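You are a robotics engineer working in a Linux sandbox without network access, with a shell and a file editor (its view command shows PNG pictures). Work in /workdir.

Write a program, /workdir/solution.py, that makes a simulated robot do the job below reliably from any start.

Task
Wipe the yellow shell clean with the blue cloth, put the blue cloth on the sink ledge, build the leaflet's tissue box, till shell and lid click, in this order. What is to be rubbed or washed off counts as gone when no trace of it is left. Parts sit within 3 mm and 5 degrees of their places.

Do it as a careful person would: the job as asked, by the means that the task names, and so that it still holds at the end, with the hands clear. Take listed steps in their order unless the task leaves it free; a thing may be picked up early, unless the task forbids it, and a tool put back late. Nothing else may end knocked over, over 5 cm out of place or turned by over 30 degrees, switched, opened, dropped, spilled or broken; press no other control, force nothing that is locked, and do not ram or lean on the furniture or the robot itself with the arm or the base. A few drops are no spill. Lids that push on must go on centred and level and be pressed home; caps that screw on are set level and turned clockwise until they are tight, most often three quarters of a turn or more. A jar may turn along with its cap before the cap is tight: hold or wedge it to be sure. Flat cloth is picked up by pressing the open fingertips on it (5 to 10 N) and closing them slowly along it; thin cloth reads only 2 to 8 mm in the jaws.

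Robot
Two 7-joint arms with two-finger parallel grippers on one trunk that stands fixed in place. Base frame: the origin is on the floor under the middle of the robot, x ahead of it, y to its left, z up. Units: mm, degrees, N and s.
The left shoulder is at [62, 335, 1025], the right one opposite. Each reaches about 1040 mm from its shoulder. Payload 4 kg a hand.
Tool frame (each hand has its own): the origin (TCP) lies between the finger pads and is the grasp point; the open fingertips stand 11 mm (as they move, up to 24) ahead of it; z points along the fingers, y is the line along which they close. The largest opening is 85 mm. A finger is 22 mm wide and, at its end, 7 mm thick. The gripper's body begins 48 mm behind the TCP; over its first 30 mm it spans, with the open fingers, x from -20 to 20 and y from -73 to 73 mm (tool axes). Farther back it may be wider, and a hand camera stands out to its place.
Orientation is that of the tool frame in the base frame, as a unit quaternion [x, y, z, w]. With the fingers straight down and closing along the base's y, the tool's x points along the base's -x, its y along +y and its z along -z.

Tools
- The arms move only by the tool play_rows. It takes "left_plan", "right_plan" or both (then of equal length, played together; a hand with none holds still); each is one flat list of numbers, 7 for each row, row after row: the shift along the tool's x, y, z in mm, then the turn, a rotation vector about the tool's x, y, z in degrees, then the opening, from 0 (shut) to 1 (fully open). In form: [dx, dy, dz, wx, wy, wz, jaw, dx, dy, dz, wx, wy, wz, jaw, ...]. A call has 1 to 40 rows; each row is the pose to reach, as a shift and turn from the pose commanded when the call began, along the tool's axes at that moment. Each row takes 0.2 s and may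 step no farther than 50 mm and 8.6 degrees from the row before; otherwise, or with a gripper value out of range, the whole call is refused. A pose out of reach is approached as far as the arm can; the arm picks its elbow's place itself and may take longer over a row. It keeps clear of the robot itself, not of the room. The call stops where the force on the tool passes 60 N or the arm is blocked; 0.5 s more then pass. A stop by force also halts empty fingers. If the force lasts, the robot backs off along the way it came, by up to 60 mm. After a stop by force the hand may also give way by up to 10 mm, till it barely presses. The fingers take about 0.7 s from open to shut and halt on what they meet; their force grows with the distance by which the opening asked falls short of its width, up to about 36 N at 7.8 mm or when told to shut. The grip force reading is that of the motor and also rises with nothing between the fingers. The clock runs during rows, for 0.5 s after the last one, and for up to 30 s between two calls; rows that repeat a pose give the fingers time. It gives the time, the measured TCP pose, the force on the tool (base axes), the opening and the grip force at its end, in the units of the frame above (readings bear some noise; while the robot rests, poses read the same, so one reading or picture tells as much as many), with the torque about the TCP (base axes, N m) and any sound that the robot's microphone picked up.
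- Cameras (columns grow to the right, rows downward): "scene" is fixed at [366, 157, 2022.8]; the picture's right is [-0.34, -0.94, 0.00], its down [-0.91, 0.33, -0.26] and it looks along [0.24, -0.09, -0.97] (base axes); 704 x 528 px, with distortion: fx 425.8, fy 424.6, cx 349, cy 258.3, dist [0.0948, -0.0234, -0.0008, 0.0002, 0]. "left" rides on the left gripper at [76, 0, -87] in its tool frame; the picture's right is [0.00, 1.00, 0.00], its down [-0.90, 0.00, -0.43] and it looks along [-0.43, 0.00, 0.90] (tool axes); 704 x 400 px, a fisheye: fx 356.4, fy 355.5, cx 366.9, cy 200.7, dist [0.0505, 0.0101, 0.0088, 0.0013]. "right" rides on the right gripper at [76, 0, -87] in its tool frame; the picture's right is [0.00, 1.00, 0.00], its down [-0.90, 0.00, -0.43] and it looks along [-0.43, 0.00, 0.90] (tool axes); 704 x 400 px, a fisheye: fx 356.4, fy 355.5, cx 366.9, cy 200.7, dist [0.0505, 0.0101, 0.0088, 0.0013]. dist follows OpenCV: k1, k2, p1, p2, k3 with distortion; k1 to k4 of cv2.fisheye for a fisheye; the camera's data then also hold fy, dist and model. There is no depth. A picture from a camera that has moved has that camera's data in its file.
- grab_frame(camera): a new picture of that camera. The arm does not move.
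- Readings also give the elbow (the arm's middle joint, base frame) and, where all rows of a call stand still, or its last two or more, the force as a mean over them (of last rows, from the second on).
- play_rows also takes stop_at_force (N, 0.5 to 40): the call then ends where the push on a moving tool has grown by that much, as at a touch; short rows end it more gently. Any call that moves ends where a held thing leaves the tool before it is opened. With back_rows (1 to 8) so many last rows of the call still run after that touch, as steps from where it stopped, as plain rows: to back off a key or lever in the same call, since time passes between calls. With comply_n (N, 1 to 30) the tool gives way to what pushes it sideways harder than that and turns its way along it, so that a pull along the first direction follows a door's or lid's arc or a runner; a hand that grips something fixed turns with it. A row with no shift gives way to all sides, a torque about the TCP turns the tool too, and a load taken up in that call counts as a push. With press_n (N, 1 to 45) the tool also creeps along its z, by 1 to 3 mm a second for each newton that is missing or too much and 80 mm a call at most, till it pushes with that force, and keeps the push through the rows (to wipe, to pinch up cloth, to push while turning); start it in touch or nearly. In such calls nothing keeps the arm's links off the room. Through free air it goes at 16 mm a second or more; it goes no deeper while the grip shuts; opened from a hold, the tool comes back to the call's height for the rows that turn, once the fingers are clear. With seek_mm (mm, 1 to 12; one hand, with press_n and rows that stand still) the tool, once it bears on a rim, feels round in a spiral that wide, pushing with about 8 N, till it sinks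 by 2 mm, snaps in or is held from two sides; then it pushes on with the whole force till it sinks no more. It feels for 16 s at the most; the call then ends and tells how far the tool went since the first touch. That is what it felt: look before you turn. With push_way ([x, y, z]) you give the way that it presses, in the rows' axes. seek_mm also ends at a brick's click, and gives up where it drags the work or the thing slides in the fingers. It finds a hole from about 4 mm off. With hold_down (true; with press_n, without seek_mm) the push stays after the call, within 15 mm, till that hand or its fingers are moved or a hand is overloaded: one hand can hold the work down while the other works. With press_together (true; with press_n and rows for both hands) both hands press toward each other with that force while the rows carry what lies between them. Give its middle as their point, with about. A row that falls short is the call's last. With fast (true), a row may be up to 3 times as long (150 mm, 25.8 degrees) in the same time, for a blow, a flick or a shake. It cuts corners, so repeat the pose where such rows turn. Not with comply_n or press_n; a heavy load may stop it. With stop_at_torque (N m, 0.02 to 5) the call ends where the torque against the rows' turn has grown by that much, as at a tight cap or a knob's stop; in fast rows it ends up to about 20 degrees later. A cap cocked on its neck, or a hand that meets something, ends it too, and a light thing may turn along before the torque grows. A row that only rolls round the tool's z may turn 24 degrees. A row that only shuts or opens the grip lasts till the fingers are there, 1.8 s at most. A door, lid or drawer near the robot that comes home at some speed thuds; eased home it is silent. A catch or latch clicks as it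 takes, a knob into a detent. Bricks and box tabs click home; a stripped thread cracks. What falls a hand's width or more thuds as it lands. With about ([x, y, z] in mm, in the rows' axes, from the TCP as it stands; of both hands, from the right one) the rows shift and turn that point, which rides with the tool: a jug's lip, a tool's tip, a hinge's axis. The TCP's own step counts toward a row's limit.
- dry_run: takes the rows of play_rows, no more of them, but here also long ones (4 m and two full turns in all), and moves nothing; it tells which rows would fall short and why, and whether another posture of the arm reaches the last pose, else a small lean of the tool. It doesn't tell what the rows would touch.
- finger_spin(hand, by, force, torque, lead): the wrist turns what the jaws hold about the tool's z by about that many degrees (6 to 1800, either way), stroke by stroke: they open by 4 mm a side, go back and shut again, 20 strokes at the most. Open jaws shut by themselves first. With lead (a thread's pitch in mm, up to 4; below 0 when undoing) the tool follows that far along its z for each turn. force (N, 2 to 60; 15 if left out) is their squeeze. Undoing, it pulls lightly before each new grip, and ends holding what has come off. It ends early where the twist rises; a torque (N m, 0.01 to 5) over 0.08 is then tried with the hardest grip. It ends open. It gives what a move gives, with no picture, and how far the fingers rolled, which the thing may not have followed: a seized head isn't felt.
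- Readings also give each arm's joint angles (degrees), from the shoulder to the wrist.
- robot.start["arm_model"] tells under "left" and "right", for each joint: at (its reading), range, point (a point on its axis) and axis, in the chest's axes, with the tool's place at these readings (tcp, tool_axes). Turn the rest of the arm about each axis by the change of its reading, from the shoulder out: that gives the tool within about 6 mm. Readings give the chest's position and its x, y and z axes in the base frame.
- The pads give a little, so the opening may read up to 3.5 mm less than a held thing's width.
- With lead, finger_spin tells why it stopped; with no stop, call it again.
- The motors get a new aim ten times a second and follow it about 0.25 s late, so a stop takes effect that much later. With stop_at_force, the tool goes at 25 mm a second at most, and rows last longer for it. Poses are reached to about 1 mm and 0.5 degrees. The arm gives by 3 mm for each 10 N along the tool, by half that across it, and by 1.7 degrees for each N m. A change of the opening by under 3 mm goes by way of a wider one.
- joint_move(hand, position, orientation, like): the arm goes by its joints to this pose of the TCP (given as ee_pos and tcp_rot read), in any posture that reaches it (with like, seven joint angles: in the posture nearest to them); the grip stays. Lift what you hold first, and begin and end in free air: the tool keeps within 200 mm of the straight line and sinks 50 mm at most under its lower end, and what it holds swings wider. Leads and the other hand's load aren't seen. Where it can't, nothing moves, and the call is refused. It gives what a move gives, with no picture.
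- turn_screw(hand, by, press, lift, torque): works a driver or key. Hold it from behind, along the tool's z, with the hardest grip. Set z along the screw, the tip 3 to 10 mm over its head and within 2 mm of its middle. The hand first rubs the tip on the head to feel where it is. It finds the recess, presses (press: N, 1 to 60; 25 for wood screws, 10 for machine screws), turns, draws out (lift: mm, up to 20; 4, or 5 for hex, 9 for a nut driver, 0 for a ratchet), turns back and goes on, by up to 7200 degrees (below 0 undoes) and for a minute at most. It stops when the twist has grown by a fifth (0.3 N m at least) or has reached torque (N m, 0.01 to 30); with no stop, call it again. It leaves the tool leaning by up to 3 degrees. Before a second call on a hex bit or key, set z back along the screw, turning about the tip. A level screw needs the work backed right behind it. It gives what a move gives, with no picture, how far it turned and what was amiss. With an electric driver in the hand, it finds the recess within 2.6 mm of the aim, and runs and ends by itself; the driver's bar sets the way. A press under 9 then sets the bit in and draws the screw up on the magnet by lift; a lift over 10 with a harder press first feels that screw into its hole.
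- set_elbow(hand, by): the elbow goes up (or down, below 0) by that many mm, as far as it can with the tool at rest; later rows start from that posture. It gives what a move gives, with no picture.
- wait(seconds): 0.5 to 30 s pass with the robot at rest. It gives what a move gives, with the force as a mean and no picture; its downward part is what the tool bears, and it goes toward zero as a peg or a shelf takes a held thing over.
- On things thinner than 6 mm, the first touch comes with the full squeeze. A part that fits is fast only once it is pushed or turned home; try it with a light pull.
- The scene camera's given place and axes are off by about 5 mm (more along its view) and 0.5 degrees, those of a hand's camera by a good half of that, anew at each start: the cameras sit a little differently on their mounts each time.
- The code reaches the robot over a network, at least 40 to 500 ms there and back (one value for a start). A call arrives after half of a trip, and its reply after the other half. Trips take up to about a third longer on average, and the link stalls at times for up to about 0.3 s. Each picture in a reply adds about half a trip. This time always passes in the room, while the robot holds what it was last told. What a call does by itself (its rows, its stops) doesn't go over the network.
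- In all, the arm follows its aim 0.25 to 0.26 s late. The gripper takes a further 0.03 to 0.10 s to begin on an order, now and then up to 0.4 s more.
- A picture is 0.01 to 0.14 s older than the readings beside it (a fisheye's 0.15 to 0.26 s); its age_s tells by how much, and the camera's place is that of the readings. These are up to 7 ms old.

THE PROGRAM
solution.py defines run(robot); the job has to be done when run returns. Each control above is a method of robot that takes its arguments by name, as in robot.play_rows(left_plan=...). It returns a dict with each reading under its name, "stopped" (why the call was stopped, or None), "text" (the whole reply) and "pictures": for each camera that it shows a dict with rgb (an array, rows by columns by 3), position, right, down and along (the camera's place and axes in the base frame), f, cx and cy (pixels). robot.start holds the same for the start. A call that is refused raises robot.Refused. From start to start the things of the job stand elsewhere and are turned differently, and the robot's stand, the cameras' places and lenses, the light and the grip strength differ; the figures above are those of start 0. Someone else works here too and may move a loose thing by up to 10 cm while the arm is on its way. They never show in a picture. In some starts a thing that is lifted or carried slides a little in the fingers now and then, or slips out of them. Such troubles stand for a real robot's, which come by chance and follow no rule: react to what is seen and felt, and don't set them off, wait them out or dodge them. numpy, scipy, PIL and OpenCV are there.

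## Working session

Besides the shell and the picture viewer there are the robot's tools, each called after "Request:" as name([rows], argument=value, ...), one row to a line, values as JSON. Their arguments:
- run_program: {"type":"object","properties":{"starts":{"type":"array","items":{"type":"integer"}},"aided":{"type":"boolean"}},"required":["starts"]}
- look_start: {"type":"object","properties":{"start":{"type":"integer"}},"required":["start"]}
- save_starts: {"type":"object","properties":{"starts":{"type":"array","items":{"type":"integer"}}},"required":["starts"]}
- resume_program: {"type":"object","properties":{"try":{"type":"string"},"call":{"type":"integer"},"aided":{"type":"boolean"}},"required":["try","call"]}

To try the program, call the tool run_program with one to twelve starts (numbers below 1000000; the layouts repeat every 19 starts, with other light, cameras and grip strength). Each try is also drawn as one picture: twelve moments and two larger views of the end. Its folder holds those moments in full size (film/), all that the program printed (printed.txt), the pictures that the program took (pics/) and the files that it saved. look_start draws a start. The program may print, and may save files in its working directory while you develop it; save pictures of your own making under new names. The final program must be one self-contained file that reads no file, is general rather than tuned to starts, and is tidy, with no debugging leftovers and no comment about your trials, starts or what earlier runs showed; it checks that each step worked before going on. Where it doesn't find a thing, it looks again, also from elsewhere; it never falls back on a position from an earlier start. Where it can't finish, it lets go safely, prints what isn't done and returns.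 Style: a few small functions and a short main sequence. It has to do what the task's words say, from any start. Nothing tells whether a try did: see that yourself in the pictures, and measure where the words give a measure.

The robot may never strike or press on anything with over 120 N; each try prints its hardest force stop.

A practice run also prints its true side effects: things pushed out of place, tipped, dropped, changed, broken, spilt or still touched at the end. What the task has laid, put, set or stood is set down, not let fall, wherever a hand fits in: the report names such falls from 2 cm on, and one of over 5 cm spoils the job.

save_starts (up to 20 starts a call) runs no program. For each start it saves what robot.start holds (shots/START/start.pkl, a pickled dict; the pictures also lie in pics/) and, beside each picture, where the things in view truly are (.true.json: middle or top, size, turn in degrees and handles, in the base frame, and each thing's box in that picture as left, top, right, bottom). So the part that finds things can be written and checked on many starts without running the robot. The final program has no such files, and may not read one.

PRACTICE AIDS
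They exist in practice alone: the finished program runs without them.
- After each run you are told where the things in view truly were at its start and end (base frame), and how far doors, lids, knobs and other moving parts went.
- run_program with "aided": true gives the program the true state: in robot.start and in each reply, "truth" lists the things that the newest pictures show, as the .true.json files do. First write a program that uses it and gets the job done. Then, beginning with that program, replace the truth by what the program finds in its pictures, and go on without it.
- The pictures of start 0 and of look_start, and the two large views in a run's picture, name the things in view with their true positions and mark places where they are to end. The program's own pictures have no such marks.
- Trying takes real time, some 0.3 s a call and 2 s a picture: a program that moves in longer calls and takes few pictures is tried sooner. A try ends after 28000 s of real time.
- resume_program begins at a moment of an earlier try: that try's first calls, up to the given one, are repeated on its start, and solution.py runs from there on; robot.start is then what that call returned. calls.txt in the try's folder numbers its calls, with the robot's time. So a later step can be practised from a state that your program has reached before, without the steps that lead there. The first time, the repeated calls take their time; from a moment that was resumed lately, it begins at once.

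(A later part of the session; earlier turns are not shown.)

Request:
run_program(starts=[112,113,114,115,116,117,118,119,120,121,122,123])

```text
start 112: the program ran to its end; ended at 861 s after 442 calls; force stops 0; side effects: none; picture: runs/029_start112/film.png
truly, at the start (base frame, mm): blue cloth middle [494.0, -503.0, 856.0], its own corners [[445.0, -390.0, 851.0], [447.0, -408.0, 860.0], [461.0, -393.0, 857.0], [459.0, -398.0, 855.0]], 27% lying open; yellow shell middle [589.0, -219.0, 889.0], turned 90.0 degrees; sink ledge top [487.0, -535.0, 850.0], turned -90.0 degrees; green box base middle [602.0, 24.0, 859.0], turned -83.0 degrees; slim tissue pack middle [721.0, 233.0, 884.0], turned -12.0 degrees; steel press frame middle [510.0, 390.0, 880.0], turned -90.0 degrees; green divider middle [565.0, 263.0, 894.0], turned -90.0 degrees; toothpick pot middle [696.0, -182.0, 897.0], turned -131.0 degrees; quilted lid middle [608.0, 390.0, 879.0], turned -90.0 degrees
truly, at the end (base frame, mm): blue cloth middle [494.0, -531.0, 868.0], its own corners [[460.0, -504.0, 851.0], [464.0, -479.0, 908.0], [466.0, -468.0, 864.0], [459.0, -471.0, 865.0]], 15% lying open; yellow shell middle [572.0, 16.0, 895.0], turned 135.0 degrees; sink ledge top [487.0, -535.0, 850.0], turned -90.0 degrees; green box base middle [572.0, 16.0, 859.0], turned 135.0 degrees; slim tissue pack middle [587.0, 0.0, 882.0], turned -45.0 degrees; steel press frame middle [587.0, -1.0, 916.0], turned 135.0 degrees; green divider middle [534.0, 52.0, 891.0], turned -45.0 degrees; toothpick pot middle [517.0, 69.0, 903.0], turned -107.0 degrees; quilted lid middle [589.0, -2.0, 935.0], turned 135.0 degrees; pine parts board middle [610.0, 355.0, 861.0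], turned -90.0 degrees
truly, parts that move: soap pump slides from 0 (shut) to 14 (open) mm: -0 at the start, -0 to -0 on the way, -0 at the end; left top drawer slides from 0 (shut) to 400 (open) mm: 0 at the start, 0 to 0 on the way, 0 at the end

start 113: the program ran to its end; ended at 995 s after 550 calls; force stops 0; side effects: none; picture: runs/029_start113/film.png
truly, at the start (base frame, mm): blue cloth middle [544.0, -353.0, 856.0], its own corners [[495.0, -240.0, 851.0], [497.0, -258.0, 860.0], [511.0, -243.0, 857.0], [509.0, -248.0, 855.0]], 27% lying open; yellow shell middle [627.0, -132.0, 889.0], turned -7.0 degrees; sink ledge top [537.0, -385.0, 850.0], turned -90.0 degrees; green box base middle [685.0, -3.0, 859.0], turned 12.0 degrees; slim tissue pack middle [798.0, 267.0, 876.0], turned -29.0 degrees; steel press frame middle [560.0, 540.0, 880.0], turned -90.0 degrees; green divider middle [615.0, 413.0, 894.0], turned -90.0 degrees; toothpick pot middle [681.0, 172.0, 897.0], turned -151.0 degrees; quilted lid middle [658.0, 540.0, 879.0], turned -90.0 degrees; pine parts board middle [660.0, 505.0, 861.0], turned -90.0 degrees
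truly, at the end (base frame, mm): blue cloth middle [540.0, -376.0, 867.0], its own corners [[495.0, -302.0, 853.0], [499.0, -317.0, 878.0], [513.0, -304.0, 866.0], [507.0, -312.0, 866.0]], 16% lying open; yellow shell middle [617.0, 18.0, 895.0], turned 164.0 degrees; sink ledge top [537.0, -385.0, 850.0], turned -90.0 degrees; green box base middle [617.0, 18.0, 859.0], turned 164.0 degrees; slim tissue pack middle [640.0, 11.0, 882.0], turned -16.0 degrees; steel press frame middle [639.0, 12.0, 916.0], turned 164.0 degrees; green divider middle [567.0, 32.0, 891.0], turned 164.0 degrees; toothpick pot middle [544.0, 39.0, 903.0], turned -99.0 degrees; quilted lid middle [641.0, 11.0, 935.0], turned 164.0 degrees; pine parts board middle [660.0, 505.0, 861.0], turned -90.0 degrees
truly, parts that move: soap pump slides from 0 (shut) to 14 (open) mm: -0 at the start, -0 to -0 on the way, -0 at the end; left top drawer slides from 0 (shut) to 400 (open) mm: 0 at the start, 0 to 0 on the way, 0 at the end
yellow shell: it slipped out of the fingers; trying again
quilted lid: it slipped out of the fingers; trying again

start 114: the program ran to its end; ended at 593 s after 286 calls; force stops 0; side effects: none; picture: runs/029_start114/film.png
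truly, at the start (base frame, mm): blue cloth middle [544.0, -503.0, 856.0], its own corners [[495.0, -390.0, 851.0], [497.0, -408.0, 860.0], [511.0, -393.0, 857.0], [509.0, -398.0, 855.0]], 27% lying open; yellow shell middle [713.0, -266.0, 889.0], turned -162.0 degrees; sink ledge top [537.0, -535.0, 850.0], turned -90.0 degrees; green box base middle [759.0, -96.0, 859.0], turned 157.0 degrees; slim tissue pack middle [676.0, 114.0, 876.0], turned -15.0 degrees; steel press frame middle [550.0, 381.0, 880.0], turned -89.0 degrees; green divider middle [607.0, 255.0, 894.0], turned -89.0 degrees; toothpick pot middle [555.0, -155.0, 897.0], turned -89.0 degrees; quilted lid middle [648.0, 383.0, 879.0], turned -89.0 degrees
truly, at the end (base frame, mm): blue cloth middle [544.0, -522.0, 869.0], its own corners [[502.0, -456.0, 852.0], [498.0, -473.0, 889.0], [511.0, -458.0, 876.0], [507.0, -463.0, 869.0]], 15% lying open; yellow shell middle [697.0, -253.0, 889.0], turned -30.0 degrees; sink ledge top [537.0, -535.0, 850.0], turned -90.0 degrees; green box base middle [578.0, -14.0, 859.0], turned 75.0 degrees; slim tissue pack middle [588.0, -5.0, 891.0], turned -98.0 degrees; steel press frame middle [550.0, 381.0, 880.0], turned -89.0 degrees; green divider middle [607.0, 255.0, 894.0], turned -89.0 degrees; toothpick pot middle [555.0, -155.0, 897.0], turned -89.0 degrees; quilted lid middle [648.0, 383.0, 879.0], turned -89.0 degrees; pine parts board middle [650.0, 348.0, 861.0], turned -89.0 degrees
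truly, parts that move: towel dispenser cover turns from 0 (shut) to 80 (open) degrees: 0 at the start, 0 to 0 on the way, 0 at the end; tap spout turns from 0 (shut) to 100 (open) degrees: 0 at the start, 0 to 0 on the way, 0 at the end
tissue pack: it slipped out of the fingers; trying again
Stopped: the box is not to be made out. Not done: building the box.

start 115: the program ran to its end; ended at 844 s after 435 calls; force stops 0; side effects: none; picture: runs/029_start115/film.png
truly, at the start (base frame, mm): blue cloth middle [494.0, -553.0, 856.0], its own corners [[445.0, -440.0, 851.0], [447.0, -458.0, 860.0], [461.0, -443.0, 857.0], [459.0, -448.0, 855.0]], 27% lying open; yellow shell middle [528.0, -256.0, 889.0], turned -101.0 degrees; sink ledge top [487.0, -585.0, 850.0], turned -90.0 degrees; green box base middle [733.0, -303.0, 859.0], turned -91.0 degrees; slim tissue pack middle [711.0, 59.0, 876.0], turned -118.0 degrees; steel press frame middle [510.0, 340.0, 880.0], turned -90.0 degrees; green divider middle [565.0, 213.0, 894.0], turned -90.0 degrees; toothpick pot middle [641.0, -300.0, 897.0], turned -60.0 degrees; quilted lid middle [608.0, 340.0, 879.0], turned -90.0 degrees; pine parts board middle [610.0, 305.0, 861.0], turned -90.0 degrees
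truly, at the end (base frame, mm): blue cloth middle [496.0, -572.0, 869.0], its own corners [[456.0, -509.0, 852.0], [456.0, -522.0, 884.0], [463.0, -511.0, 865.0], [460.0, -520.0, 855.0]], 15% lying open; yellow shell middle [559.0, 101.0, 895.0], turned -180.0 degrees; sink ledge top [487.0, -585.0, 850.0], turned -90.0 degrees; green box base middle [559.0, 101.0, 859.0], turned -180.0 degrees; slim tissue pack middle [582.0, 101.0, 882.0], turned 180.0 degrees; steel press frame middle [582.0, 102.0, 916.0], turned -180.0 degrees; green divider middle [507.0, 101.0, 891.0], turned -180.0 degrees; toothpick pot middle [482.0, 101.0, 903.0], turned -14.0 degrees; quilted lid middle [584.0, 101.0, 935.0], turned -180.0 degrees; pine parts board middle [610.0, 305.0, 861.0], turned -90.0 degrees
truly, parts that move: towel dispenser cover turns from 0 (shut) to 80 (open) degrees: 0 at the start, 0 to 0 on the way, 0 at the end; left top drawer slides from 0 (shut) to 400 (open) mm: 0 at the start, 0 to 0 on the way, 0 at the end

start 116: the program ran to its end; ended at 736 s after 431 calls; force stops 0; side effects: none; picture: runs/029_start116/film.png
truly, at the start (base frame, mm): blue cloth middle [444.0, -503.0, 856.0], its own corners [[395.0, -390.0, 851.0], [397.0, -408.0, 860.0], [411.0, -393.0, 857.0], [409.0, -398.0, 855.0]], 27% lying open; yellow shell middle [493.0, -199.0, 889.0], turned 94.0 degrees; sink ledge top [437.0, -535.0, 850.0], turned -90.0 degrees; green box base middle [737.0, -251.0, 859.0], turned 64.0 degrees; slim tissue pack middle [535.0, 71.0, 876.0], turned 125.0 degrees; steel press frame middle [447.0, 333.0, 880.0], turned -90.0 degrees; green divider middle [502.0, 206.0, 894.0], turned -90.0 degrees; toothpick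 pot middle [594.0, -80.0, 897.0], turned -123.0 degrees; quilted lid middle [545.0, 333.0, 879.0], turned -90.0 degrees; pine parts board middle [547.0, 298.0, 861.0], turned -90.0 degrees
truly, at the end (base frame, mm): blue cloth middle [448.0, -522.0, 869.0], its own corners [[405.0, -463.0, 853.0], [417.0, -475.0, 907.0], [419.0, -456.0, 875.0], [412.0, -457.0, 877.0]], 15% lying open; yellow shell middle [525.0, 32.0, 895.0], turned -151.0 degrees; sink ledge top [437.0, -535.0, 850.0], turned -90.0 degrees; green box base middle [525.0, 32.0, 859.0], turned -151.0 degrees; slim tissue pack middle [546.0, 44.0, 882.0], turned -151.0 degrees; steel press frame middle [545.0, 44.0, 916.0], turned -151.0 degrees; green divider middle [480.0, 6.0, 891.0], turned -151.0 degrees; toothpick pot middle [459.0, -5.0, 903.0], turned -71.0 degrees; quilted lid middle [547.0, 44.0, 935.0], turned -151.0 degrees; pine parts board middle [547.0, 298.0, 861.0], turned -90.0 degrees; sink plug middle [710.0, 530.0, 873.0], turned -90.0 degrees
truly, parts that move: towel dispenser cover turns from 0 (shut) to 80 (open) degrees: 0 at the start, 0 to 0 on the way, 0 at the end

start 117: the program ran to its end; ended at 995 s after 544 calls; force stops 0; side effects: none; picture: runs/029_start117/film.png
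truly, at the start (base frame, mm): blue cloth middle [394.0, -453.0, 856.0], its own corners [[345.0, -340.0, 851.0], [347.0, -358.0, 860.0], [361.0, -343.0, 857.0], [359.0, -348.0, 855.0]], 27% lying open; yellow shell middle [405.0, -165.0, 889.0], turned -72.0 degrees; sink ledge top [387.0, -485.0, 850.0], turned -90.0 degrees; green box base middle [609.0, -106.0, 859.0], turned -6.0 degrees; slim tissue pack middle [614.0, 298.0, 884.0], turned 6.0 degrees; steel press frame middle [410.0, 440.0, 880.0], turned -90.0 degrees; green divider middle [465.0, 313.0, 894.0], turned -90.0 degrees; toothpick pot middle [618.0, -10.0, 897.0], turned -28.0 degrees; quilted lid middle [508.0, 440.0, 879.0], turned -90.0 degrees; pine parts board middle [510.0, 405.0, 861.0], turned -90.0 degrees
truly, at the end (base frame, mm): blue cloth middle [395.0, -479.0, 868.0], its own corners [[345.0, -404.0, 858.0], [344.0, -425.0, 868.0], [353.0, -412.0, 866.0], [352.0, -417.0, 862.0]], 16% lying open; yellow shell middle [473.0, 21.0, 895.0], turned 105.0 degrees; sink ledge top [387.0, -485.0, 850.0], turned -90.0 degrees; green box base middle [473.0, 21.0, 859.0], turned 105.0 degrees; slim tissue pack middle [480.0, -3.0, 882.0], turned -75.0 degrees; steel press frame middle [480.0, -1.0, 916.0], turned -75.0 degrees; green divider middle [495.0, 312.0, 894.0], turned -90.0 degrees; toothpick pot middle [618.0, -10.0, 897.0], turned -28.0 degrees; quilted lid middle [508.0, 439.0, 879.0], turned -90.0 degrees; pine parts board middle [510.0, 404.0, 861.0], turned -90.0 degrees; sponge middle [705.0, 445.0, 866.0]; sink plug middle [660.0, 580.0, 873.0], turned -90.0 degrees
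truly, parts that move: soap pump slides from 0 (shut) to 14 (open) mm: -0 at the start, -0 to -0 on the way, -0 at the end
steel frame: it slipped out of the fingers; trying again
steel frame: the grasp missed; trying again
steel frame: it slipped out of the fingers; trying again
green divider: it is not where it was; trying again
green divider: it slipped out of the fingers; trying again
green divider: it is not where it was; trying again
Stopped: the green divider is not to be seen. Not done: building the box.

start 118: the program ran to its end; ended at 831 s after 497 calls; force stops 0; side effects: none; picture: runs/029_start118/film.png
truly, at the start (base frame, mm): blue cloth middle [444.0, -403.0, 856.0], its own corners [[395.0, -290.0, 851.0], [397.0, -308.0, 860.0], [411.0, -293.0, 857.0], [409.0, -298.0, 855.0]], 27% lying open; yellow shell middle [468.0, -139.0, 889.0], turned -83.0 degrees; sink ledge top [437.0, -435.0, 850.0], turned -90.0 degrees; green box base middle [703.0, -44.0, 859.0], turned 174.0 degrees; slim tissue pack middle [518.0, 132.0, 876.0], turned -33.0 degrees; steel press frame middle [449.0, 450.0, 880.0], turned -92.0 degrees; green divider middle [499.0, 321.0, 894.0], turned -92.0 degrees; toothpick pot middle [498.0, 12.0, 897.0], turned -65.0 degrees; quilted lid middle [547.0, 447.0, 879.0], turned -92.0 degrees
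truly, at the end (base frame, mm): blue cloth middle [443.0, -426.0, 868.0], its own corners [[398.0, -351.0, 852.0], [398.0, -371.0, 866.0], [413.0, -358.0, 858.0], [406.0, -361.0, 857.0]], 17% lying open; yellow shell middle [687.0, 218.0, 895.0], turned -180.0 degrees; sink ledge top [437.0, -435.0, 850.0], turned -90.0 degrees; green box base middle [687.0, 218.0, 859.0], turned 180.0 degrees; slim tissue pack middle [710.0, 218.0, 882.0], turned 0.0 degrees; steel press frame middle [711.0, 217.0, 916.0], turned -180.0 degrees; green divider middle [635.0, 218.0, 891.0], turned -180.0 degrees; toothpick pot middle [611.0, 218.0, 903.0], turned 34.0 degrees; quilted lid middle [712.0, 218.0, 935.0], turned -180.0 degrees; pine parts board middle [548.0, 411.0, 861.0], turned -92.0 degrees
truly, parts that move: towel dispenser cover turns from 0 (shut) to 80 (open) degrees: 0 at the start, 0 to 0 on the way, 0 at the end
green base: it is not where it was; trying again

start 119: the program ran to its end; ended at 791 s after 470 calls; force stops 0; side effects: none; picture: runs/029_start119/film.png
truly, at the start (base frame, mm): blue cloth middle [444.0, -453.0, 856.0], its own corners [[395.0, -340.0, 851.0], [397.0, -358.0, 860.0], [411.0, -343.0, 857.0], [409.0, -348.0, 855.0]], 27% lying open; yellow shell middle [505.0, -138.0, 889.0], turned -42.0 degrees; sink ledge top [437.0, -485.0, 850.0], turned -90.0 degrees; green box base middle [686.0, -136.0, 859.0], turned 90.0 degrees; slim tissue pack middle [582.0, 121.0, 876.0], turned 160.0 degrees; steel press frame middle [460.0, 440.0, 880.0], turned -90.0 degrees; green divider middle [515.0, 313.0, 894.0], turned -90.0 degrees; toothpick pot middle [557.0, 17.0, 897.0], turned -178.0 degrees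; quilted lid middle [558.0, 440.0, 879.0], turned -90.0 degrees; pine parts board middle [560.0, 405.0, 861.0], turned -90.0 degrees
truly, at the end (base frame, mm): blue cloth middle [444.0, -477.0, 868.0], its own corners [[405.0, -443.0, 851.0], [405.0, -425.0, 884.0], [418.0, -419.0, 867.0], [410.0, -420.0, 866.0]], 15% lying open; yellow shell middle [522.0, -104.0, 895.0], turned 165.0 degrees; sink ledge top [437.0, -485.0, 850.0], turned -90.0 degrees; green box base middle [522.0, -104.0, 859.0], turned 165.0 degrees; slim tissue pack middle [545.0, -112.0, 882.0], turned 165.0 degrees; steel press frame middle [545.0, -112.0, 916.0], turned 166.0 degrees; green divider middle [472.0, -91.0, 891.0], turned 165.0 degrees; toothpick pot middle [449.0, -84.0, 903.0], turned -108.0 degrees; quilted lid middle [546.0, -111.0, 935.0], turned 165.0 degrees; pine parts board middle [560.0, 405.0, 861.0], turned -90.0 degrees
truly, parts that move: soap pump slides from 0 (shut) to 14 (open) mm: -0 at the start, -0 to -0 on the way, -0 at the end

start 120: the program ran to its end; ended at 1296 s after 707 calls; force stops 0; side effects: none; picture: runs/029_start120/film.png
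truly, at the start (base frame, mm): blue cloth middle [594.0, -553.0, 856.0], its own corners [[545.0, -440.0, 851.0], [547.0, -458.0, 860.0], [561.0, -443.0, 857.0], [559.0, -448.0, 855.0]], 27% lying open; yellow shell middle [671.0, -224.0, 889.0], turned -164.0 degrees; sink ledge top [587.0, -585.0, 850.0], turned -90.0 degrees; green box base middle [733.0, 55.0, 859.0], turned 162.0 degrees; slim tissue pack middle [810.0, 340.0, 884.0], turned -90.0 degrees; steel press frame middle [610.0, 340.0, 880.0], turned -90.0 degrees; green divider middle [665.0, 213.0, 894.0], turned -90.0 degrees; toothpick pot middle [665.0, -357.0, 897.0], turned -80.0 degrees; quilted lid middle [708.0, 340.0, 879.0], turned -90.0 degrees
truly, at the end (base frame, mm): blue cloth middle [592.0, -570.0, 869.0], its own corners [[547.0, -514.0, 851.0], [556.0, -522.0, 904.0], [567.0, -504.0, 894.0], [565.0, -507.0, 890.0]], 15% lying open; yellow shell middle [597.0, 40.0, 895.0], turned -90.0 degrees; sink ledge top [587.0, -585.0, 850.0], turned -90.0 degrees; green box base middle [597.0, 40.0, 859.0], turned -90.0 degrees; slim tissue pack middle [597.0, 63.0, 882.0], turned 91.0 degrees; steel press frame middle [596.0, 63.0, 916.0], turned 91.0 degrees; green divider middle [597.0, -12.0, 891.0], turned -90.0 degrees; toothpick pot middle [597.0, -35.0, 903.0], turned 83.0 degrees; quilted lid middle [597.0, 65.0, 935.0], turned 90.0 degrees; pine parts board middle [710.0, 305.0, 861.0], turned -90.0 degrees
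truly, parts that move: towel dispenser cover turns from 0 (shut) to 80 (open) degrees: 0 at the start, 0 to 0 on the way, 0 at the end; soap pump slides from 0 (shut) to 14 (open) mm: -0 at the start, -0 to -0 on the way, -0 at the end; left top drawer slides from 0 (shut) to 400 (open) mm: 0 at the start, 0 to 0 on the way, 0 at the end
yellow shell: it is not where it was; trying again
yellow shell: something is in the way; trying again
tissue pack: it slipped out of the fingers; trying again
tissue pack: it is not in its place; trying again
tissue pack: it is not where it was; trying again
tissue pack: it is not where it was; trying again

start 121: the program ran to its end; ended at 770 s after 440 calls; force stops 0; side effects: none; picture: runs/029_start121/film.png
truly, at the start (base frame, mm): blue cloth middle [444.0, -403.0, 856.0], its own corners [[395.0, -290.0, 851.0], [397.0, -308.0, 860.0], [411.0, -293.0, 857.0], [409.0, -298.0, 855.0]], 27% lying open; yellow shell middle [552.0, -34.0, 889.0], turned 41.0 degrees; sink ledge top [437.0, -435.0, 850.0], turned -90.0 degrees; green box base middle [692.0, 187.0, 859.0], turned -80.0 degrees; slim tissue pack middle [493.0, 213.0, 876.0], turned 139.0 degrees; steel press frame middle [460.0, 490.0, 880.0], turned -90.0 degrees; green divider middle [515.0, 363.0, 894.0], turned -90.0 degrees; toothpick pot middle [698.0, 5.0, 897.0], turned -110.0 degrees; quilted lid middle [558.0, 490.0, 879.0], turned -90.0 degrees
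truly, at the end (base frame, mm): blue cloth middle [442.0, -430.0, 868.0], its own corners [[394.0, -366.0, 851.0], [405.0, -378.0, 886.0], [418.0, -364.0, 877.0], [406.0, -366.0, 877.0]], 16% lying open; yellow shell middle [523.0, 22.0, 895.0], turned 0.0 degrees; sink ledge top [437.0, -435.0, 850.0], turned -90.0 degrees; green box base middle [523.0, 22.0, 859.0], turned 0.0 degrees; slim tissue pack middle [499.0, 22.0, 882.0], turned 179.0 degrees; steel press frame middle [500.0, 22.0, 916.0], turned 180.0 degrees; green divider middle [574.0, 22.0, 891.0], turned 180.0 degrees; toothpick pot middle [598.0, 22.0, 903.0], turned -92.0 degrees; quilted lid middle [498.0, 23.0, 935.0], turned 180.0 degrees; pine parts board middle [560.0, 455.0, 861.0], turned -90.0 degrees
truly, parts that move: towel dispenser cover turns from 0 (shut) to 80 (open) degrees: 0 at the start, 0 to 0 on the way, 0 at the end; soap pump slides from 0 (shut) to 14 (open) mm: -0 at the start, -0 to -0 on the way, -0 at the end; left top drawer slides from 0 (shut) to 400 (open) mm: 0 at the start, 0 to 0 on the way, 0 at the end

start 122: the program ran to its end; ended at 1552 s after 917 calls; force stops 0; side effects: none; picture: runs/029_start122/film.png
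truly, at the start (base frame, mm): blue cloth middle [444.0, -553.0, 856.0], its own corners [[395.0, -440.0, 851.0], [397.0, -458.0, 860.0], [411.0, -443.0, 857.0], [409.0, -448.0, 855.0]], 27% lying open; yellow shell middle [567.0, -326.0, 889.0], turned -106.0 degrees; sink ledge top [437.0, -585.0, 850.0], turned -90.0 degrees; green box base middle [570.0, -6.0, 859.0], turned 53.0 degrees; slim tissue pack middle [642.0, 332.0, 884.0], turned -91.0 degrees; steel press frame middle [442.0, 336.0, 880.0], turned -91.0 degrees; green divider middle [494.0, 208.0, 894.0], turned -91.0 degrees; toothpick pot middle [708.0, -316.0, 897.0], turned 48.0 degrees; quilted lid middle [540.0, 334.0, 879.0], turned -91.0 degrees; pine parts board middle [541.0, 299.0, 861.0], turned -91.0 degrees
truly, at the end (base frame, mm): blue cloth middle [441.0, -576.0, 867.0], its own corners [[397.0, -494.0, 861.0], [400.0, -529.0, 878.0], [401.0, -503.0, 863.0], [398.0, -507.0, 861.0]], 18% lying open; yellow shell middle [502.0, -236.0, 889.0], turned 14.0 degrees; sink ledge top [437.0, -585.0, 850.0], turned -90.0 degrees; green box base middle [570.0, -6.0, 859.0], turned 52.0 degrees; slim tissue pack middle [563.0, -29.0, 882.0], turned -128.0 degrees; steel press frame middle [569.0, -31.0, 916.0], turned -128.0 degrees; green divider middle [494.0, 208.0, 894.0], turned -91.0 degrees; toothpick pot middle [708.0, -316.0, 897.0], turned 48.0 degrees; quilted lid middle [540.0, 334.0, 879.0], turned -91.0 degrees; pine parts board middle [541.0, 299.0, 861.0], turned -91.0 degrees; sink plug middle [710.0, 480.0, 873.0], turned -90.0 degrees
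truly, parts that move: soap pump slides from 0 (shut) to 14 (open) mm: -0 at the start, -0 to -0 on the way, -0 at the end
steel frame: it slipped out of the fingers; trying again
yellow shell: it would not go in; trying again
yellow shell: it would not go in; trying again
yellow shell: it would not go in; trying again
yellow shell: it would not go in; trying again
yellow shell: it would not go in; trying again
yellow shell: it would not go in; trying again
yellow shell: it would not go in; trying again
yellow shell: it would not go in; trying again
Stopped: the yellow shell could not be handled. Not done: building the box.

start 123: the program ran to its end; ended at 859 s after 495 calls; force stops 0; side effects: none; picture: runs/029_start123/film.png
truly, at the start (base frame, mm): blue cloth middle [394.0, -403.0, 856.0], its own corners [[345.0, -290.0, 851.0], [347.0, -308.0, 860.0], [361.0, -293.0, 857.0], [359.0, -298.0, 855.0]], 27% lying open; yellow shell middle [493.0, -109.0, 889.0], turned -75.0 degrees; sink ledge top [387.0, -435.0, 850.0], turned -90.0 degrees; green box base middle [511.0, 101.0, 859.0], turned -173.0 degrees; slim tissue pack middle [457.0, 253.0, 876.0], turned 76.0 degrees; steel press frame middle [410.0, 490.0, 880.0], turned -90.0 degrees; green divider middle [465.0, 363.0, 894.0], turned -90.0 degrees; toothpick pot middle [623.0, -160.0, 897.0], turned -17.0 degrees; quilted lid middle [508.0, 490.0, 879.0], turned -90.0 degrees; pine parts board middle [510.0, 455.0, 861.0], turned -90.0 degrees
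truly, at the end (base frame, mm): blue cloth middle [390.0, -428.0, 868.0], its own corners [[339.0, -357.0, 855.0], [339.0, -377.0, 858.0], [351.0, -360.0, 858.0], [347.0, -364.0, 858.0]], 15% lying open; yellow shell middle [457.0, -169.0, 889.0], turned -15.0 degrees; sink ledge top [387.0, -435.0, 850.0], turned -90.0 degrees; green box base middle [471.0, 23.0, 859.0], turned 0.0 degrees; slim tissue pack middle [448.0, 15.0, 882.0], turned 0.0 degrees; steel press frame middle [443.0, 86.0, 868.0], turned -180.0 degrees; green divider middle [465.0, 363.0, 894.0], turned -90.0 degrees; toothpick pot middle [623.0, -160.0, 897.0], turned -17.0 degrees; quilted lid middle [508.0, 490.0, 879.0], turned -90.0 degrees; pine parts board middle [510.0, 455.0, 861.0], turned -90.0 degrees; sponge middle [705.0, 495.0, 866.0]; sink plug middle [660.0, 630.0, 873.0], turned -90.0 degrees
yellow shell: it slipped out of the fingers; trying again
yellow shell: it is not where it was; trying again
yellow shell: it slipped out of the fingers; trying again
tissue pack: it slipped out of the fingers; trying again
steel frame: it slipped out of the fingers; trying again
Stopped: the box is not to be made out. Not done: building the box.
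```

```bash
cd /workdir; for s in 114 123; do echo == $s; grep -n "" runs/029_start$s/log.txt | sed -n '/place_base/,$p' | cut -d: -f2- | grep -v "= press" | cut -c1-140 | head -60; done
```

```text
== 114
 346.7 #159  place_base
 346.7 #159   bring base (578,-15,850|75)
 346.7 #159    move_aside shell [[[arr3 arr3]] (759,-96,850|157)]
 346.7 #159     bring shell (698,-255,850|-30)
 359.7 #165       = locate shell at (716,-190,850|-30) ag [0.86, 0.85]
 378.1 #176       = grasp R w 72.0 lean 0
 383.5 #180       = check_hold at (698,-255,979|-30) ag 0.89
 391.7 #182       = feel touch (696,-253,905|-30) short 12.5 F [ 0.3  0.  -0.5]
 407.7 #191     = locate base at (759,-96,851|157) ag [0.93, 0.84]
 416.6 #197     = grasp R w 4.2 lean 2
 422.0 #199     = check_hold at (578,-16,975|75) ag 0.84
 429.4 #201     = feel touch (541,-4,883|-105) short 12.4 F [-0.6  0.4 -0.6]
 450.6 #211    = locate base at (578,-14,851|75) ag [0.93, 0.92]
 450.6 #211  fit_in pack 0
 458.1 #217    = inspect L at (578,-14,850|75) ag 0.97
 468.1 #223    = locate pack at (676,114,851|165) ag [0.94, 0.94]
 493.8 #239    = grasp L w 57.1 lean 0
 500.2 #241      ~ heard: thud
 500.2 #241      ~stop stopped in row 17 (left hand): the held thing left the tool; the commanded pose is now the measured one
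 500.2 #241   !! Setback insert it slipped out of the fingers w [0.1, 85.4]
 500.2 #241  let_go
 511.1 #250  find base (578,-14,850|75)
 525.3 #257    = spot base 1 at (578,-14,850|-105) ag [0.93]
 542.0 #264  find base (578,-14,850|-105)
 556.1 #271    = spot base 1 at (578,-14,851|-105) ag [0.94]
 572.1 #278  find base (578,-14,850|-105)
 586.3 #285    = spot base 1 at (578,-14,851|-105) ag [0.92]
 586.3 #285  !! GiveUp inspect the box is not to be made out w [85.5, 85.4]
 586.3 #285  let_go
 593.0 #286  END pack 
 593.0 #286  END frame 
 593.0 #286  END shell 
 593.0 #286  END divider 
 593.0 #286  END pot 
 593.0 #286  END lid 
 593.0 #286  wall 1930.9624235630035 cpu 41.359517806
== 123
 507.1 #262  place_base
 507.1 #262   bring base (470,23,850|0)
 521.6 #268     = locate base at (511,100,851|-174) ag [0.93, 0.89]
 537.1 #279     = grasp R w 4.1 lean 0
 545.1 #281     = check_hold at (470,22,977|-0) ag 0.89
 552.4 #283     = feel touch (471,62,882|-180) short 13.2 F [-0.3  0.   0.6]
 573.6 #293    = locate base at (471,23,851|-0) ag [0.93, 0.57]
 573.6 #293  fit_in pack 0
 580.5 #299    = inspect L at (472,23,850|-0) ag 0.97
 590.6 #305    = locate pack at (457,253,850|76) ag [0.94, 0.92]
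 598.4 #310    = grasp L w 56.6 lean 0
 603.7 #312      ~ heard: thud
 605.1 #313   !! Setback look it slipped out of the fingers w [0.0, 85.3]
 605.1 #313  let_go
 614.9 #322   = inspect L at (472,24,850|0) ag 0.62
 614.9 #322   = seated False ag 0.8 
 614.9 #322  find pack (450,23,850|0)
 622.0 #328    = spot pack 1 at (446,20,856|0) ag [0.84]
 622.0 #328  fit_in pack 1
 622.0 #328   mend_box pack
 629.8 #334    = inspect L at (471,23,850|-0) ag 0.63
 640.4 #340    = locate pack at (447,21,857|0) ag [0.92, 0.9]
 664.0 #356    = grasp L w 57.0 lean 0
 668.7 #360    = check_hold at (447,24,975|-0) ag 0.87
 684.7 #369    = feel touch (449,23,900|-0) short 7.9 F [ 0.8  0.  -0.1]
 687.2 #372    = check_hold at (448,23,869|-0) ag 0.89
 698.4 #380    = feel touch (450,23,900|-0) short 7.9 F [-0.7 -0.7  0.1]
 700.9 #383    = check_hold at (449,23,869|-0) ag 0.86
 712.7 #391    = feel touch (447,24,896|0) short 3.7 F [0.8 0.5 1. ]
 712.7 #391    = insert ok
 722.5 #400    = inspect L at (471,23,850|0) ag 0.66
 722.5 #400    = seated True ag 0.82 
 722.5 #400  fit_in frame 0
 729.2 #406    = inspect L at (471,23,850|0) ag 0.93
 741.2 #412    = locate frame at (410,490,873|90) ag [0.94, 0.83]
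 764.7 #428    = grasp L w 56.1 lean 0
 774.7 #431      ~ heard: thud
 774.7 #431      ~stop stopped in row 19 (left hand): the held thing left the tool; the commanded pose is now the measured one
 774.7 #431   !! Setback insert it slipped out of the fingers w [0.1, 85.3]
 774.7 #431  let_go
 784.6 #440   = inspect L at (471,23,850|0) ag 0.67
 784.6 #440   = seated False ag 0.47 
 784.6 #440  find frame (449,24,850|0)
 791.7 #446    = spot frame 1 at (443,83,859|1) ag [0.9]
 791.7 #446  fit_in frame 1
 791.7 #446   mend_box frame
 799.4 #452     = inspect L at (471,23,850|0) ag 0.72
 799.4 #452     = seated False ag 0.29 
 799.4 #452    find pack (448,23,856|0)
 806.6 #458      = spot pack 1 at (447,15,857|0) ag [0.95]
 806.6 #458    fit_in pack 1
 806.6 #458     mend_box pack
 814.4 #464     find base (471,23,850|0)
 821.9 #470       = spot base 1 at (471,20,853|3) ag [0.76]
 830.0 #476     find base (471,20,850|3)
 838.6 #482       = spot base 1 at (471,21,850|2) ag [0.8]
 847.2 #488     find base (471,21,850|2)
 854.1 #494       = spot base 1 at (471,20,853|3) ag [0.73]
 854.1 #494     !! GiveUp inspect the box is not to be made out w [85.1, 85.3]
 854.1 #494  let_go
```

```bash
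cd /workdir; for s in 117 122; do echo == $s; sed -n '/fit_in frame 0/,$p' runs/029_start$s/log.txt | grep -v "= press\|let_go" | cut -c1-130 | head -$((s==117?85:40)); done
```

```text
== 117
 429.1 #219  fit_in frame 0
 435.6 #225    = inspect L at (473,22,850|105) ag 0.96
 446.9 #231    = locate frame at (410,440,873|-90) ag [0.76, 0.75]
 454.1 #236    = grasp L w 55.9 lean 0
 463.1 #239      ~stop stopped in row 9 (left hand): the held thing left the tool; the commanded pose is now the measured one
 463.1 #239   !! Setback insert it slipped out of the fingers w [0.0, 84.6]
 466.9 #242   = seated False ag 0.75 
 466.9 #242  find frame (429,313,850|0)
 474.4 #248    = spot frame 1 at (345,279,854|169) ag [0.89]
 474.4 #248  fit_in frame 1
 474.4 #248   mend_box frame
 484.2 #254     = inspect L at (473,21,850|105) ag 0.96
 484.2 #254     = seated True ag 0.96 
 484.2 #254   stage frame (479,-1,908|105) 
 484.2 #254    bring frame (593,125,850|105)
 495.3 #260      = locate frame at (345,280,854|-10) ag [0.82, 0.8]
 506.5 #267     !! Setback grasp the grasp missed w [0.0, 84.6]
 511.5 #270   = seated False ag 0.8 
 511.5 #270  find shell (474,-249,850|15)
 521.6 #277    = spot shell 1 at (475,-247,850|15) ag [0.86]
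 521.6 #277  find pot (618,-11,851|-8)
 530.2 #283    = spot pot 1 at (618,-10,851|8) ag [0.39]
 530.2 #283  find frame (345,280,854|-10)
 547.0 #290    = spot frame 1 at (345,280,853|169) ag [0.88]
 547.0 #290  fit_in frame 2
 547.0 #290   mend_box frame
 556.5 #296     = inspect L at (473,22,850|105) ag 0.94
 556.5 #296     = seated True ag 0.94 
 556.5 #296   stage frame (479,-1,908|105) 
 556.5 #296    bring frame (593,125,850|-75)
 567.5 #302      = locate frame at (346,280,854|169) ag [0.84, 0.8]
 567.5 #302     hand_over frame (593,125,850|-75)
 580.1 #309       = inspect R at (473,21,850|105) ag 0.93
 590.6 #315       = locate frame_ at (350,280,841|-11) ag [0.92, 0.89]
 608.4 #326       = grasp R w 56.1 lean 19
 617.1 #330       = check_hold at (559,-0,1083|90) ag 0.68
 631.7 #337       = grasp L w 55.9 lean 91
 646.8 #344      = check_hold at (593,124,1068|-75) ag 0.73
 654.6 #345        ~stop stopped in row 29 (left hand): the held thing left the tool; the commanded pose is now the measured one
 654.6 #345     !! Setback feel it slipped out of the fingers w [0.0, 84.7]
 659.0 #348   = seated False ag 0.73 
 659.0 #348  find frame (593,126,850|0)
 666.5 #354    = spot frame 1 at (595,125,850|106) ag [0.83]
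 666.5 #354  fit_in frame 3
 666.5 #354   mend_box frame
 675.4 #360     = inspect L at (473,22,850|105) ag 0.95
 675.4 #360     = seated True ag 0.96 
 681.9 #366    = inspect L at (473,22,850|105) ag 0.95
 693.7 #372    = locate frame at (595,125,852|106) ag [0.91, 0.58]
 706.6 #381    = grasp L w 55.9 lean 0
 712.3 #385    = check_hold at (479,-1,975|105) ag 0.74
 717.4 #388    = feel touch (479,-1,928|-75) short 4.6 F [-0.3  0.1 -1. ]
 717.4 #388    = insert ok
 734.0 #402    = inspect L at (473,22,850|105) ag 0.96
 734.0 #402    = seated True ag 0.83 
 734.0 #402  fit_in shell 0
 746.6 #409    = inspect R at (473,22,850|105) ag 0.92
 759.5 #415    = locate shell at (475,-247,850|15) ag [0.86, 0.89]
 773.8 #424    = grasp R w 72.1 lean 0
 780.7 #428    = check_hold at (473,22,978|105) ag 0.89
 797.1 #437      ~ heard: snap
 797.1 #437    = feel touch (473,21,912|105) short 4.1 F [ 1.  -0.4 -0.4]
 797.1 #437    = insert ok
 800.6 #440    = seated True ag 0.89 
 800.6 #440  fit_in divider 0
 813.1 #447    = inspect L at (473,22,850|106) ag 0.82
 824.4 #453   !! Setback locate it is not where it was w [85.3, 84.9]
 824.4 #453   = seated False ag 0.35 
 824.4 #453  find divider (465,313,857|179)
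 831.5 #459    = spot divider 0  ag [0.45]
 842.2 #465    = spot divider 1 at (498,306,857|175) ag [0.49]
 842.2 #465  fit_in divider 1
 842.2 #465   mend_box divider
 853.6 #471    = inspect L at (473,22,850|105) ag 0.81
 866.1 #477    = locate divider at (495,313,858|-179) ag [0.85, 0.86]
 881.9 #487    = grasp L w 2.6 lean 3
 883.9 #488   !! Setback fit_in it slipped out of the fingers w [0.1, 84.9]
 887.6 #491   = seated False ag 0.86 
 887.6 #491  find pot (618,-10,851|8)
 897.8 #498    = spot pot 1 at (618,-10,851|7) ag [0.37]
 897.8 #498  find divider (497,309,850|0)
 915.8 #505    = spot divider_ 1 at (693,448,877|-11) ag [0.75]
 915.8 #505  fit_in divider 2
 915.8 #505   mend_box divider
 915.8 #505   hand_over divider (459,72,856|-165)
== 122
 424.5 #201  fit_in frame 0
 431.8 #207    = inspect L at (570,-7,850|52) ag 0.93
 444.1 #213    = locate frame at (441,336,873|89) ag [0.91, 0.84]
 452.2 #218    = grasp L w 56.0 lean 0
 461.3 #223    = check_hold at (553,-25,976|52) ag 0.79
 466.0 #225   !! Setback feel it slipped out of the fingers w [0.0, 85.0]
 477.9 #234   = inspect L at (570,-6,850|52) ag 0.76
 477.9 #234   = seated True ag 0.56 
 477.9 #234  fit_in shell 0
 492.6 #241    = inspect R at (570,-6,850|52) ag 0.79
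 504.8 #247    = locate shell at (505,-236,850|15) ag [0.85, 0.84]
 513.9 #252    = grasp R w 72.1 lean 0
 520.6 #256    = check_hold at (570,-5,977|52) ag 0.86
 525.4 #258    = feel touch (570,-8,967|52) short 38.2 F [-0.6 -1.  -0.2]
 528.1 #261    = check_hold at (570,-7,919|52) ag 0.87
 530.3 #262    = feel touch (570,-7,967|52) short 38.3 F [-0.6 -1.   0.4]
 533.0 #265    = check_hold at (571,-7,918|52) ag 0.87
 535.0 #266    = feel touch (570,-7,967|52) short 38.5 F [ 0.1 -0.1  0.3]
 537.7 #269    = check_hold at (570,-6,919|52) ag 0.87
 539.8 #270    = feel touch (570,-6,967|52) short 38.4 F [ 0.1 -0.2  1.2]
 542.5 #273    = check_hold at (570,-7,919|52) ag 0.87
 544.7 #274    = feel touch (570,-7,967|52) short 38.5 F [ 0.  -0.2  0.5]
 547.3 #277    = check_hold at (570,-6,919|52) ag 0.87
 549.3 #278    = feel touch (570,-6,967|52) short 38.6 F [ 0.1 -0.8  0.6]
 552.0 #281    = check_hold at (571,-5,920|52) ag 0.87
 554.1 #282    = feel touch (570,-6,967|52) short 38.5 F [-0.2 -0.8 -0.3]
 556.8 #285    = check_hold at (570,-6,918|52) ag 0.87
 558.8 #286    = feel touch (570,-7,967|52) short 38.5 F [-0.2 -0.3  0.2]
 561.5 #289    = check_hold at (570,-6,920|52) ag 0.86
 563.5 #290    = feel touch (570,-7,967|52) short 38.3 F [-0.5 -0.1 -0.7]
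 566.3 #293    = check_hold at (570,-7,918|52) ag 0.87
 566.3 #293   !! Setback insert it would not go in w [84.5, 72.1]
 571.6 #296    = check_hold at (505,-234,978|15) ag 0.88
 579.5 #298    = feel touch (505,-236,906|15) short 12.4 F [-0.7 -0.3  0.9]
 583.4 #301   = seated False ag 0.88 
 583.4 #301  find shell (505,-236,850|15)
 591.4 #307    = spot shell 1 at (504,-237,850|15) ag [0.87]
 591.4 #307  fit_in shell 1
 591.4 #307   mend_box shell
 601.4 #313     = inspect R at (570,-6,850|52) ag 0.79
```

```bash
cd /workdir; cat dev/sv.py | head -40; sed -n '/fit_in frame 0/,$p' runs/029_start122/log.txt | grep "seated\|fit_in\|mend" | cut -c1-100 | head -14; sed -n '/hand_over divider/,$p' runs/029_start117/log.txt | cut -c1-120 | head -14; ls runs/029_start114/pics | tail -22 | tr '\n' ' '
```

```text
"""sv.py run n1 n2 ... [-s scale] [-c cols]: montage of the views at or just before those calls"""
from lib import *
import argparse
a=argparse.ArgumentParser(); a.add_argument('items',nargs='+'); a.add_argument('-s',type=float,default=.5); a.add_argument('-c',type=int,default=3); a.add_argument('-p'); a=a.parse_args(); ims=[]
for it in a.items:
    if 'start' in it: V=run_views(it); continue
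    lo,hi=map(int,it.split('-')) if '-' in it else [max(n for n in V if n<=int(it))]*2
    ims+=[small(V[n],a.s) for n in V if lo<=n<=hi]
tile(ims,a.c)
 424.5 #201  fit_in frame 0
 477.9 #234   = seated True ag 0.56 
 477.9 #234  fit_in shell 0
 583.4 #301   = seated False ag 0.88 
 591.4 #307  fit_in shell 1
 591.4 #307   mend_box shell
 601.4 #313     = seated True ag 0.56 
 710.3 #385   = seated False ag 0.89 
 734.1 #397  fit_in shell 2
 734.1 #397   mend_box shell
 744.8 #403     = seated True ag 0.55 
 851.9 #474   = seated False ag 0.89 
 859.3 #480  fit_in shell 3
 859.3 #480   mend_box shell
 915.8 #505   hand_over divider (459,72,856|-165)
 926.6 #511     = inspect L at (473,22,850|105) ag 0.82
 939.8 #517    !! Setback locate it is not where it was w [85.0, 84.9]
 939.8 #517  let_go
 939.8 #517   = seated False ag 0.28 
 939.8 #517  find divider (693,448,877|-11)
 947.3 #523    = spot divider_ 0  ag [0.58]
 957.6 #529    = spot divider_ 0  ag [0.57]
 982.0 #543    = spot divider_ 0  ag [0.61]
 982.0 #543   !! GiveUp find the green divider is not to be seen w [85.0, 84.9]
 982.0 #543  let_go
 995.0 #544  END pack 
 995.0 #544  END frame 
 995.0 #544  END shell 
290_left.json 290_left.png 295_right.json 295_right.png 298_right.json 298_right.png 302_left.json 302_left.png 305_left.json 305_left.png 310_right.json 310_right.png 313_right.json 313_right.png 317_left.json 317_left.png 320_left.json 320_left.png 325_right.json 325_right.png 328_right.json 328_right.png 
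```

```bash
cd /workdir/dev; python3 sv.py 029_start114 247 250 254 257 029_start123 449 452 461 464 029_start122 231 234 029_start117 450 453 -s 0.7 -c 3
```

```text
(no output)
```

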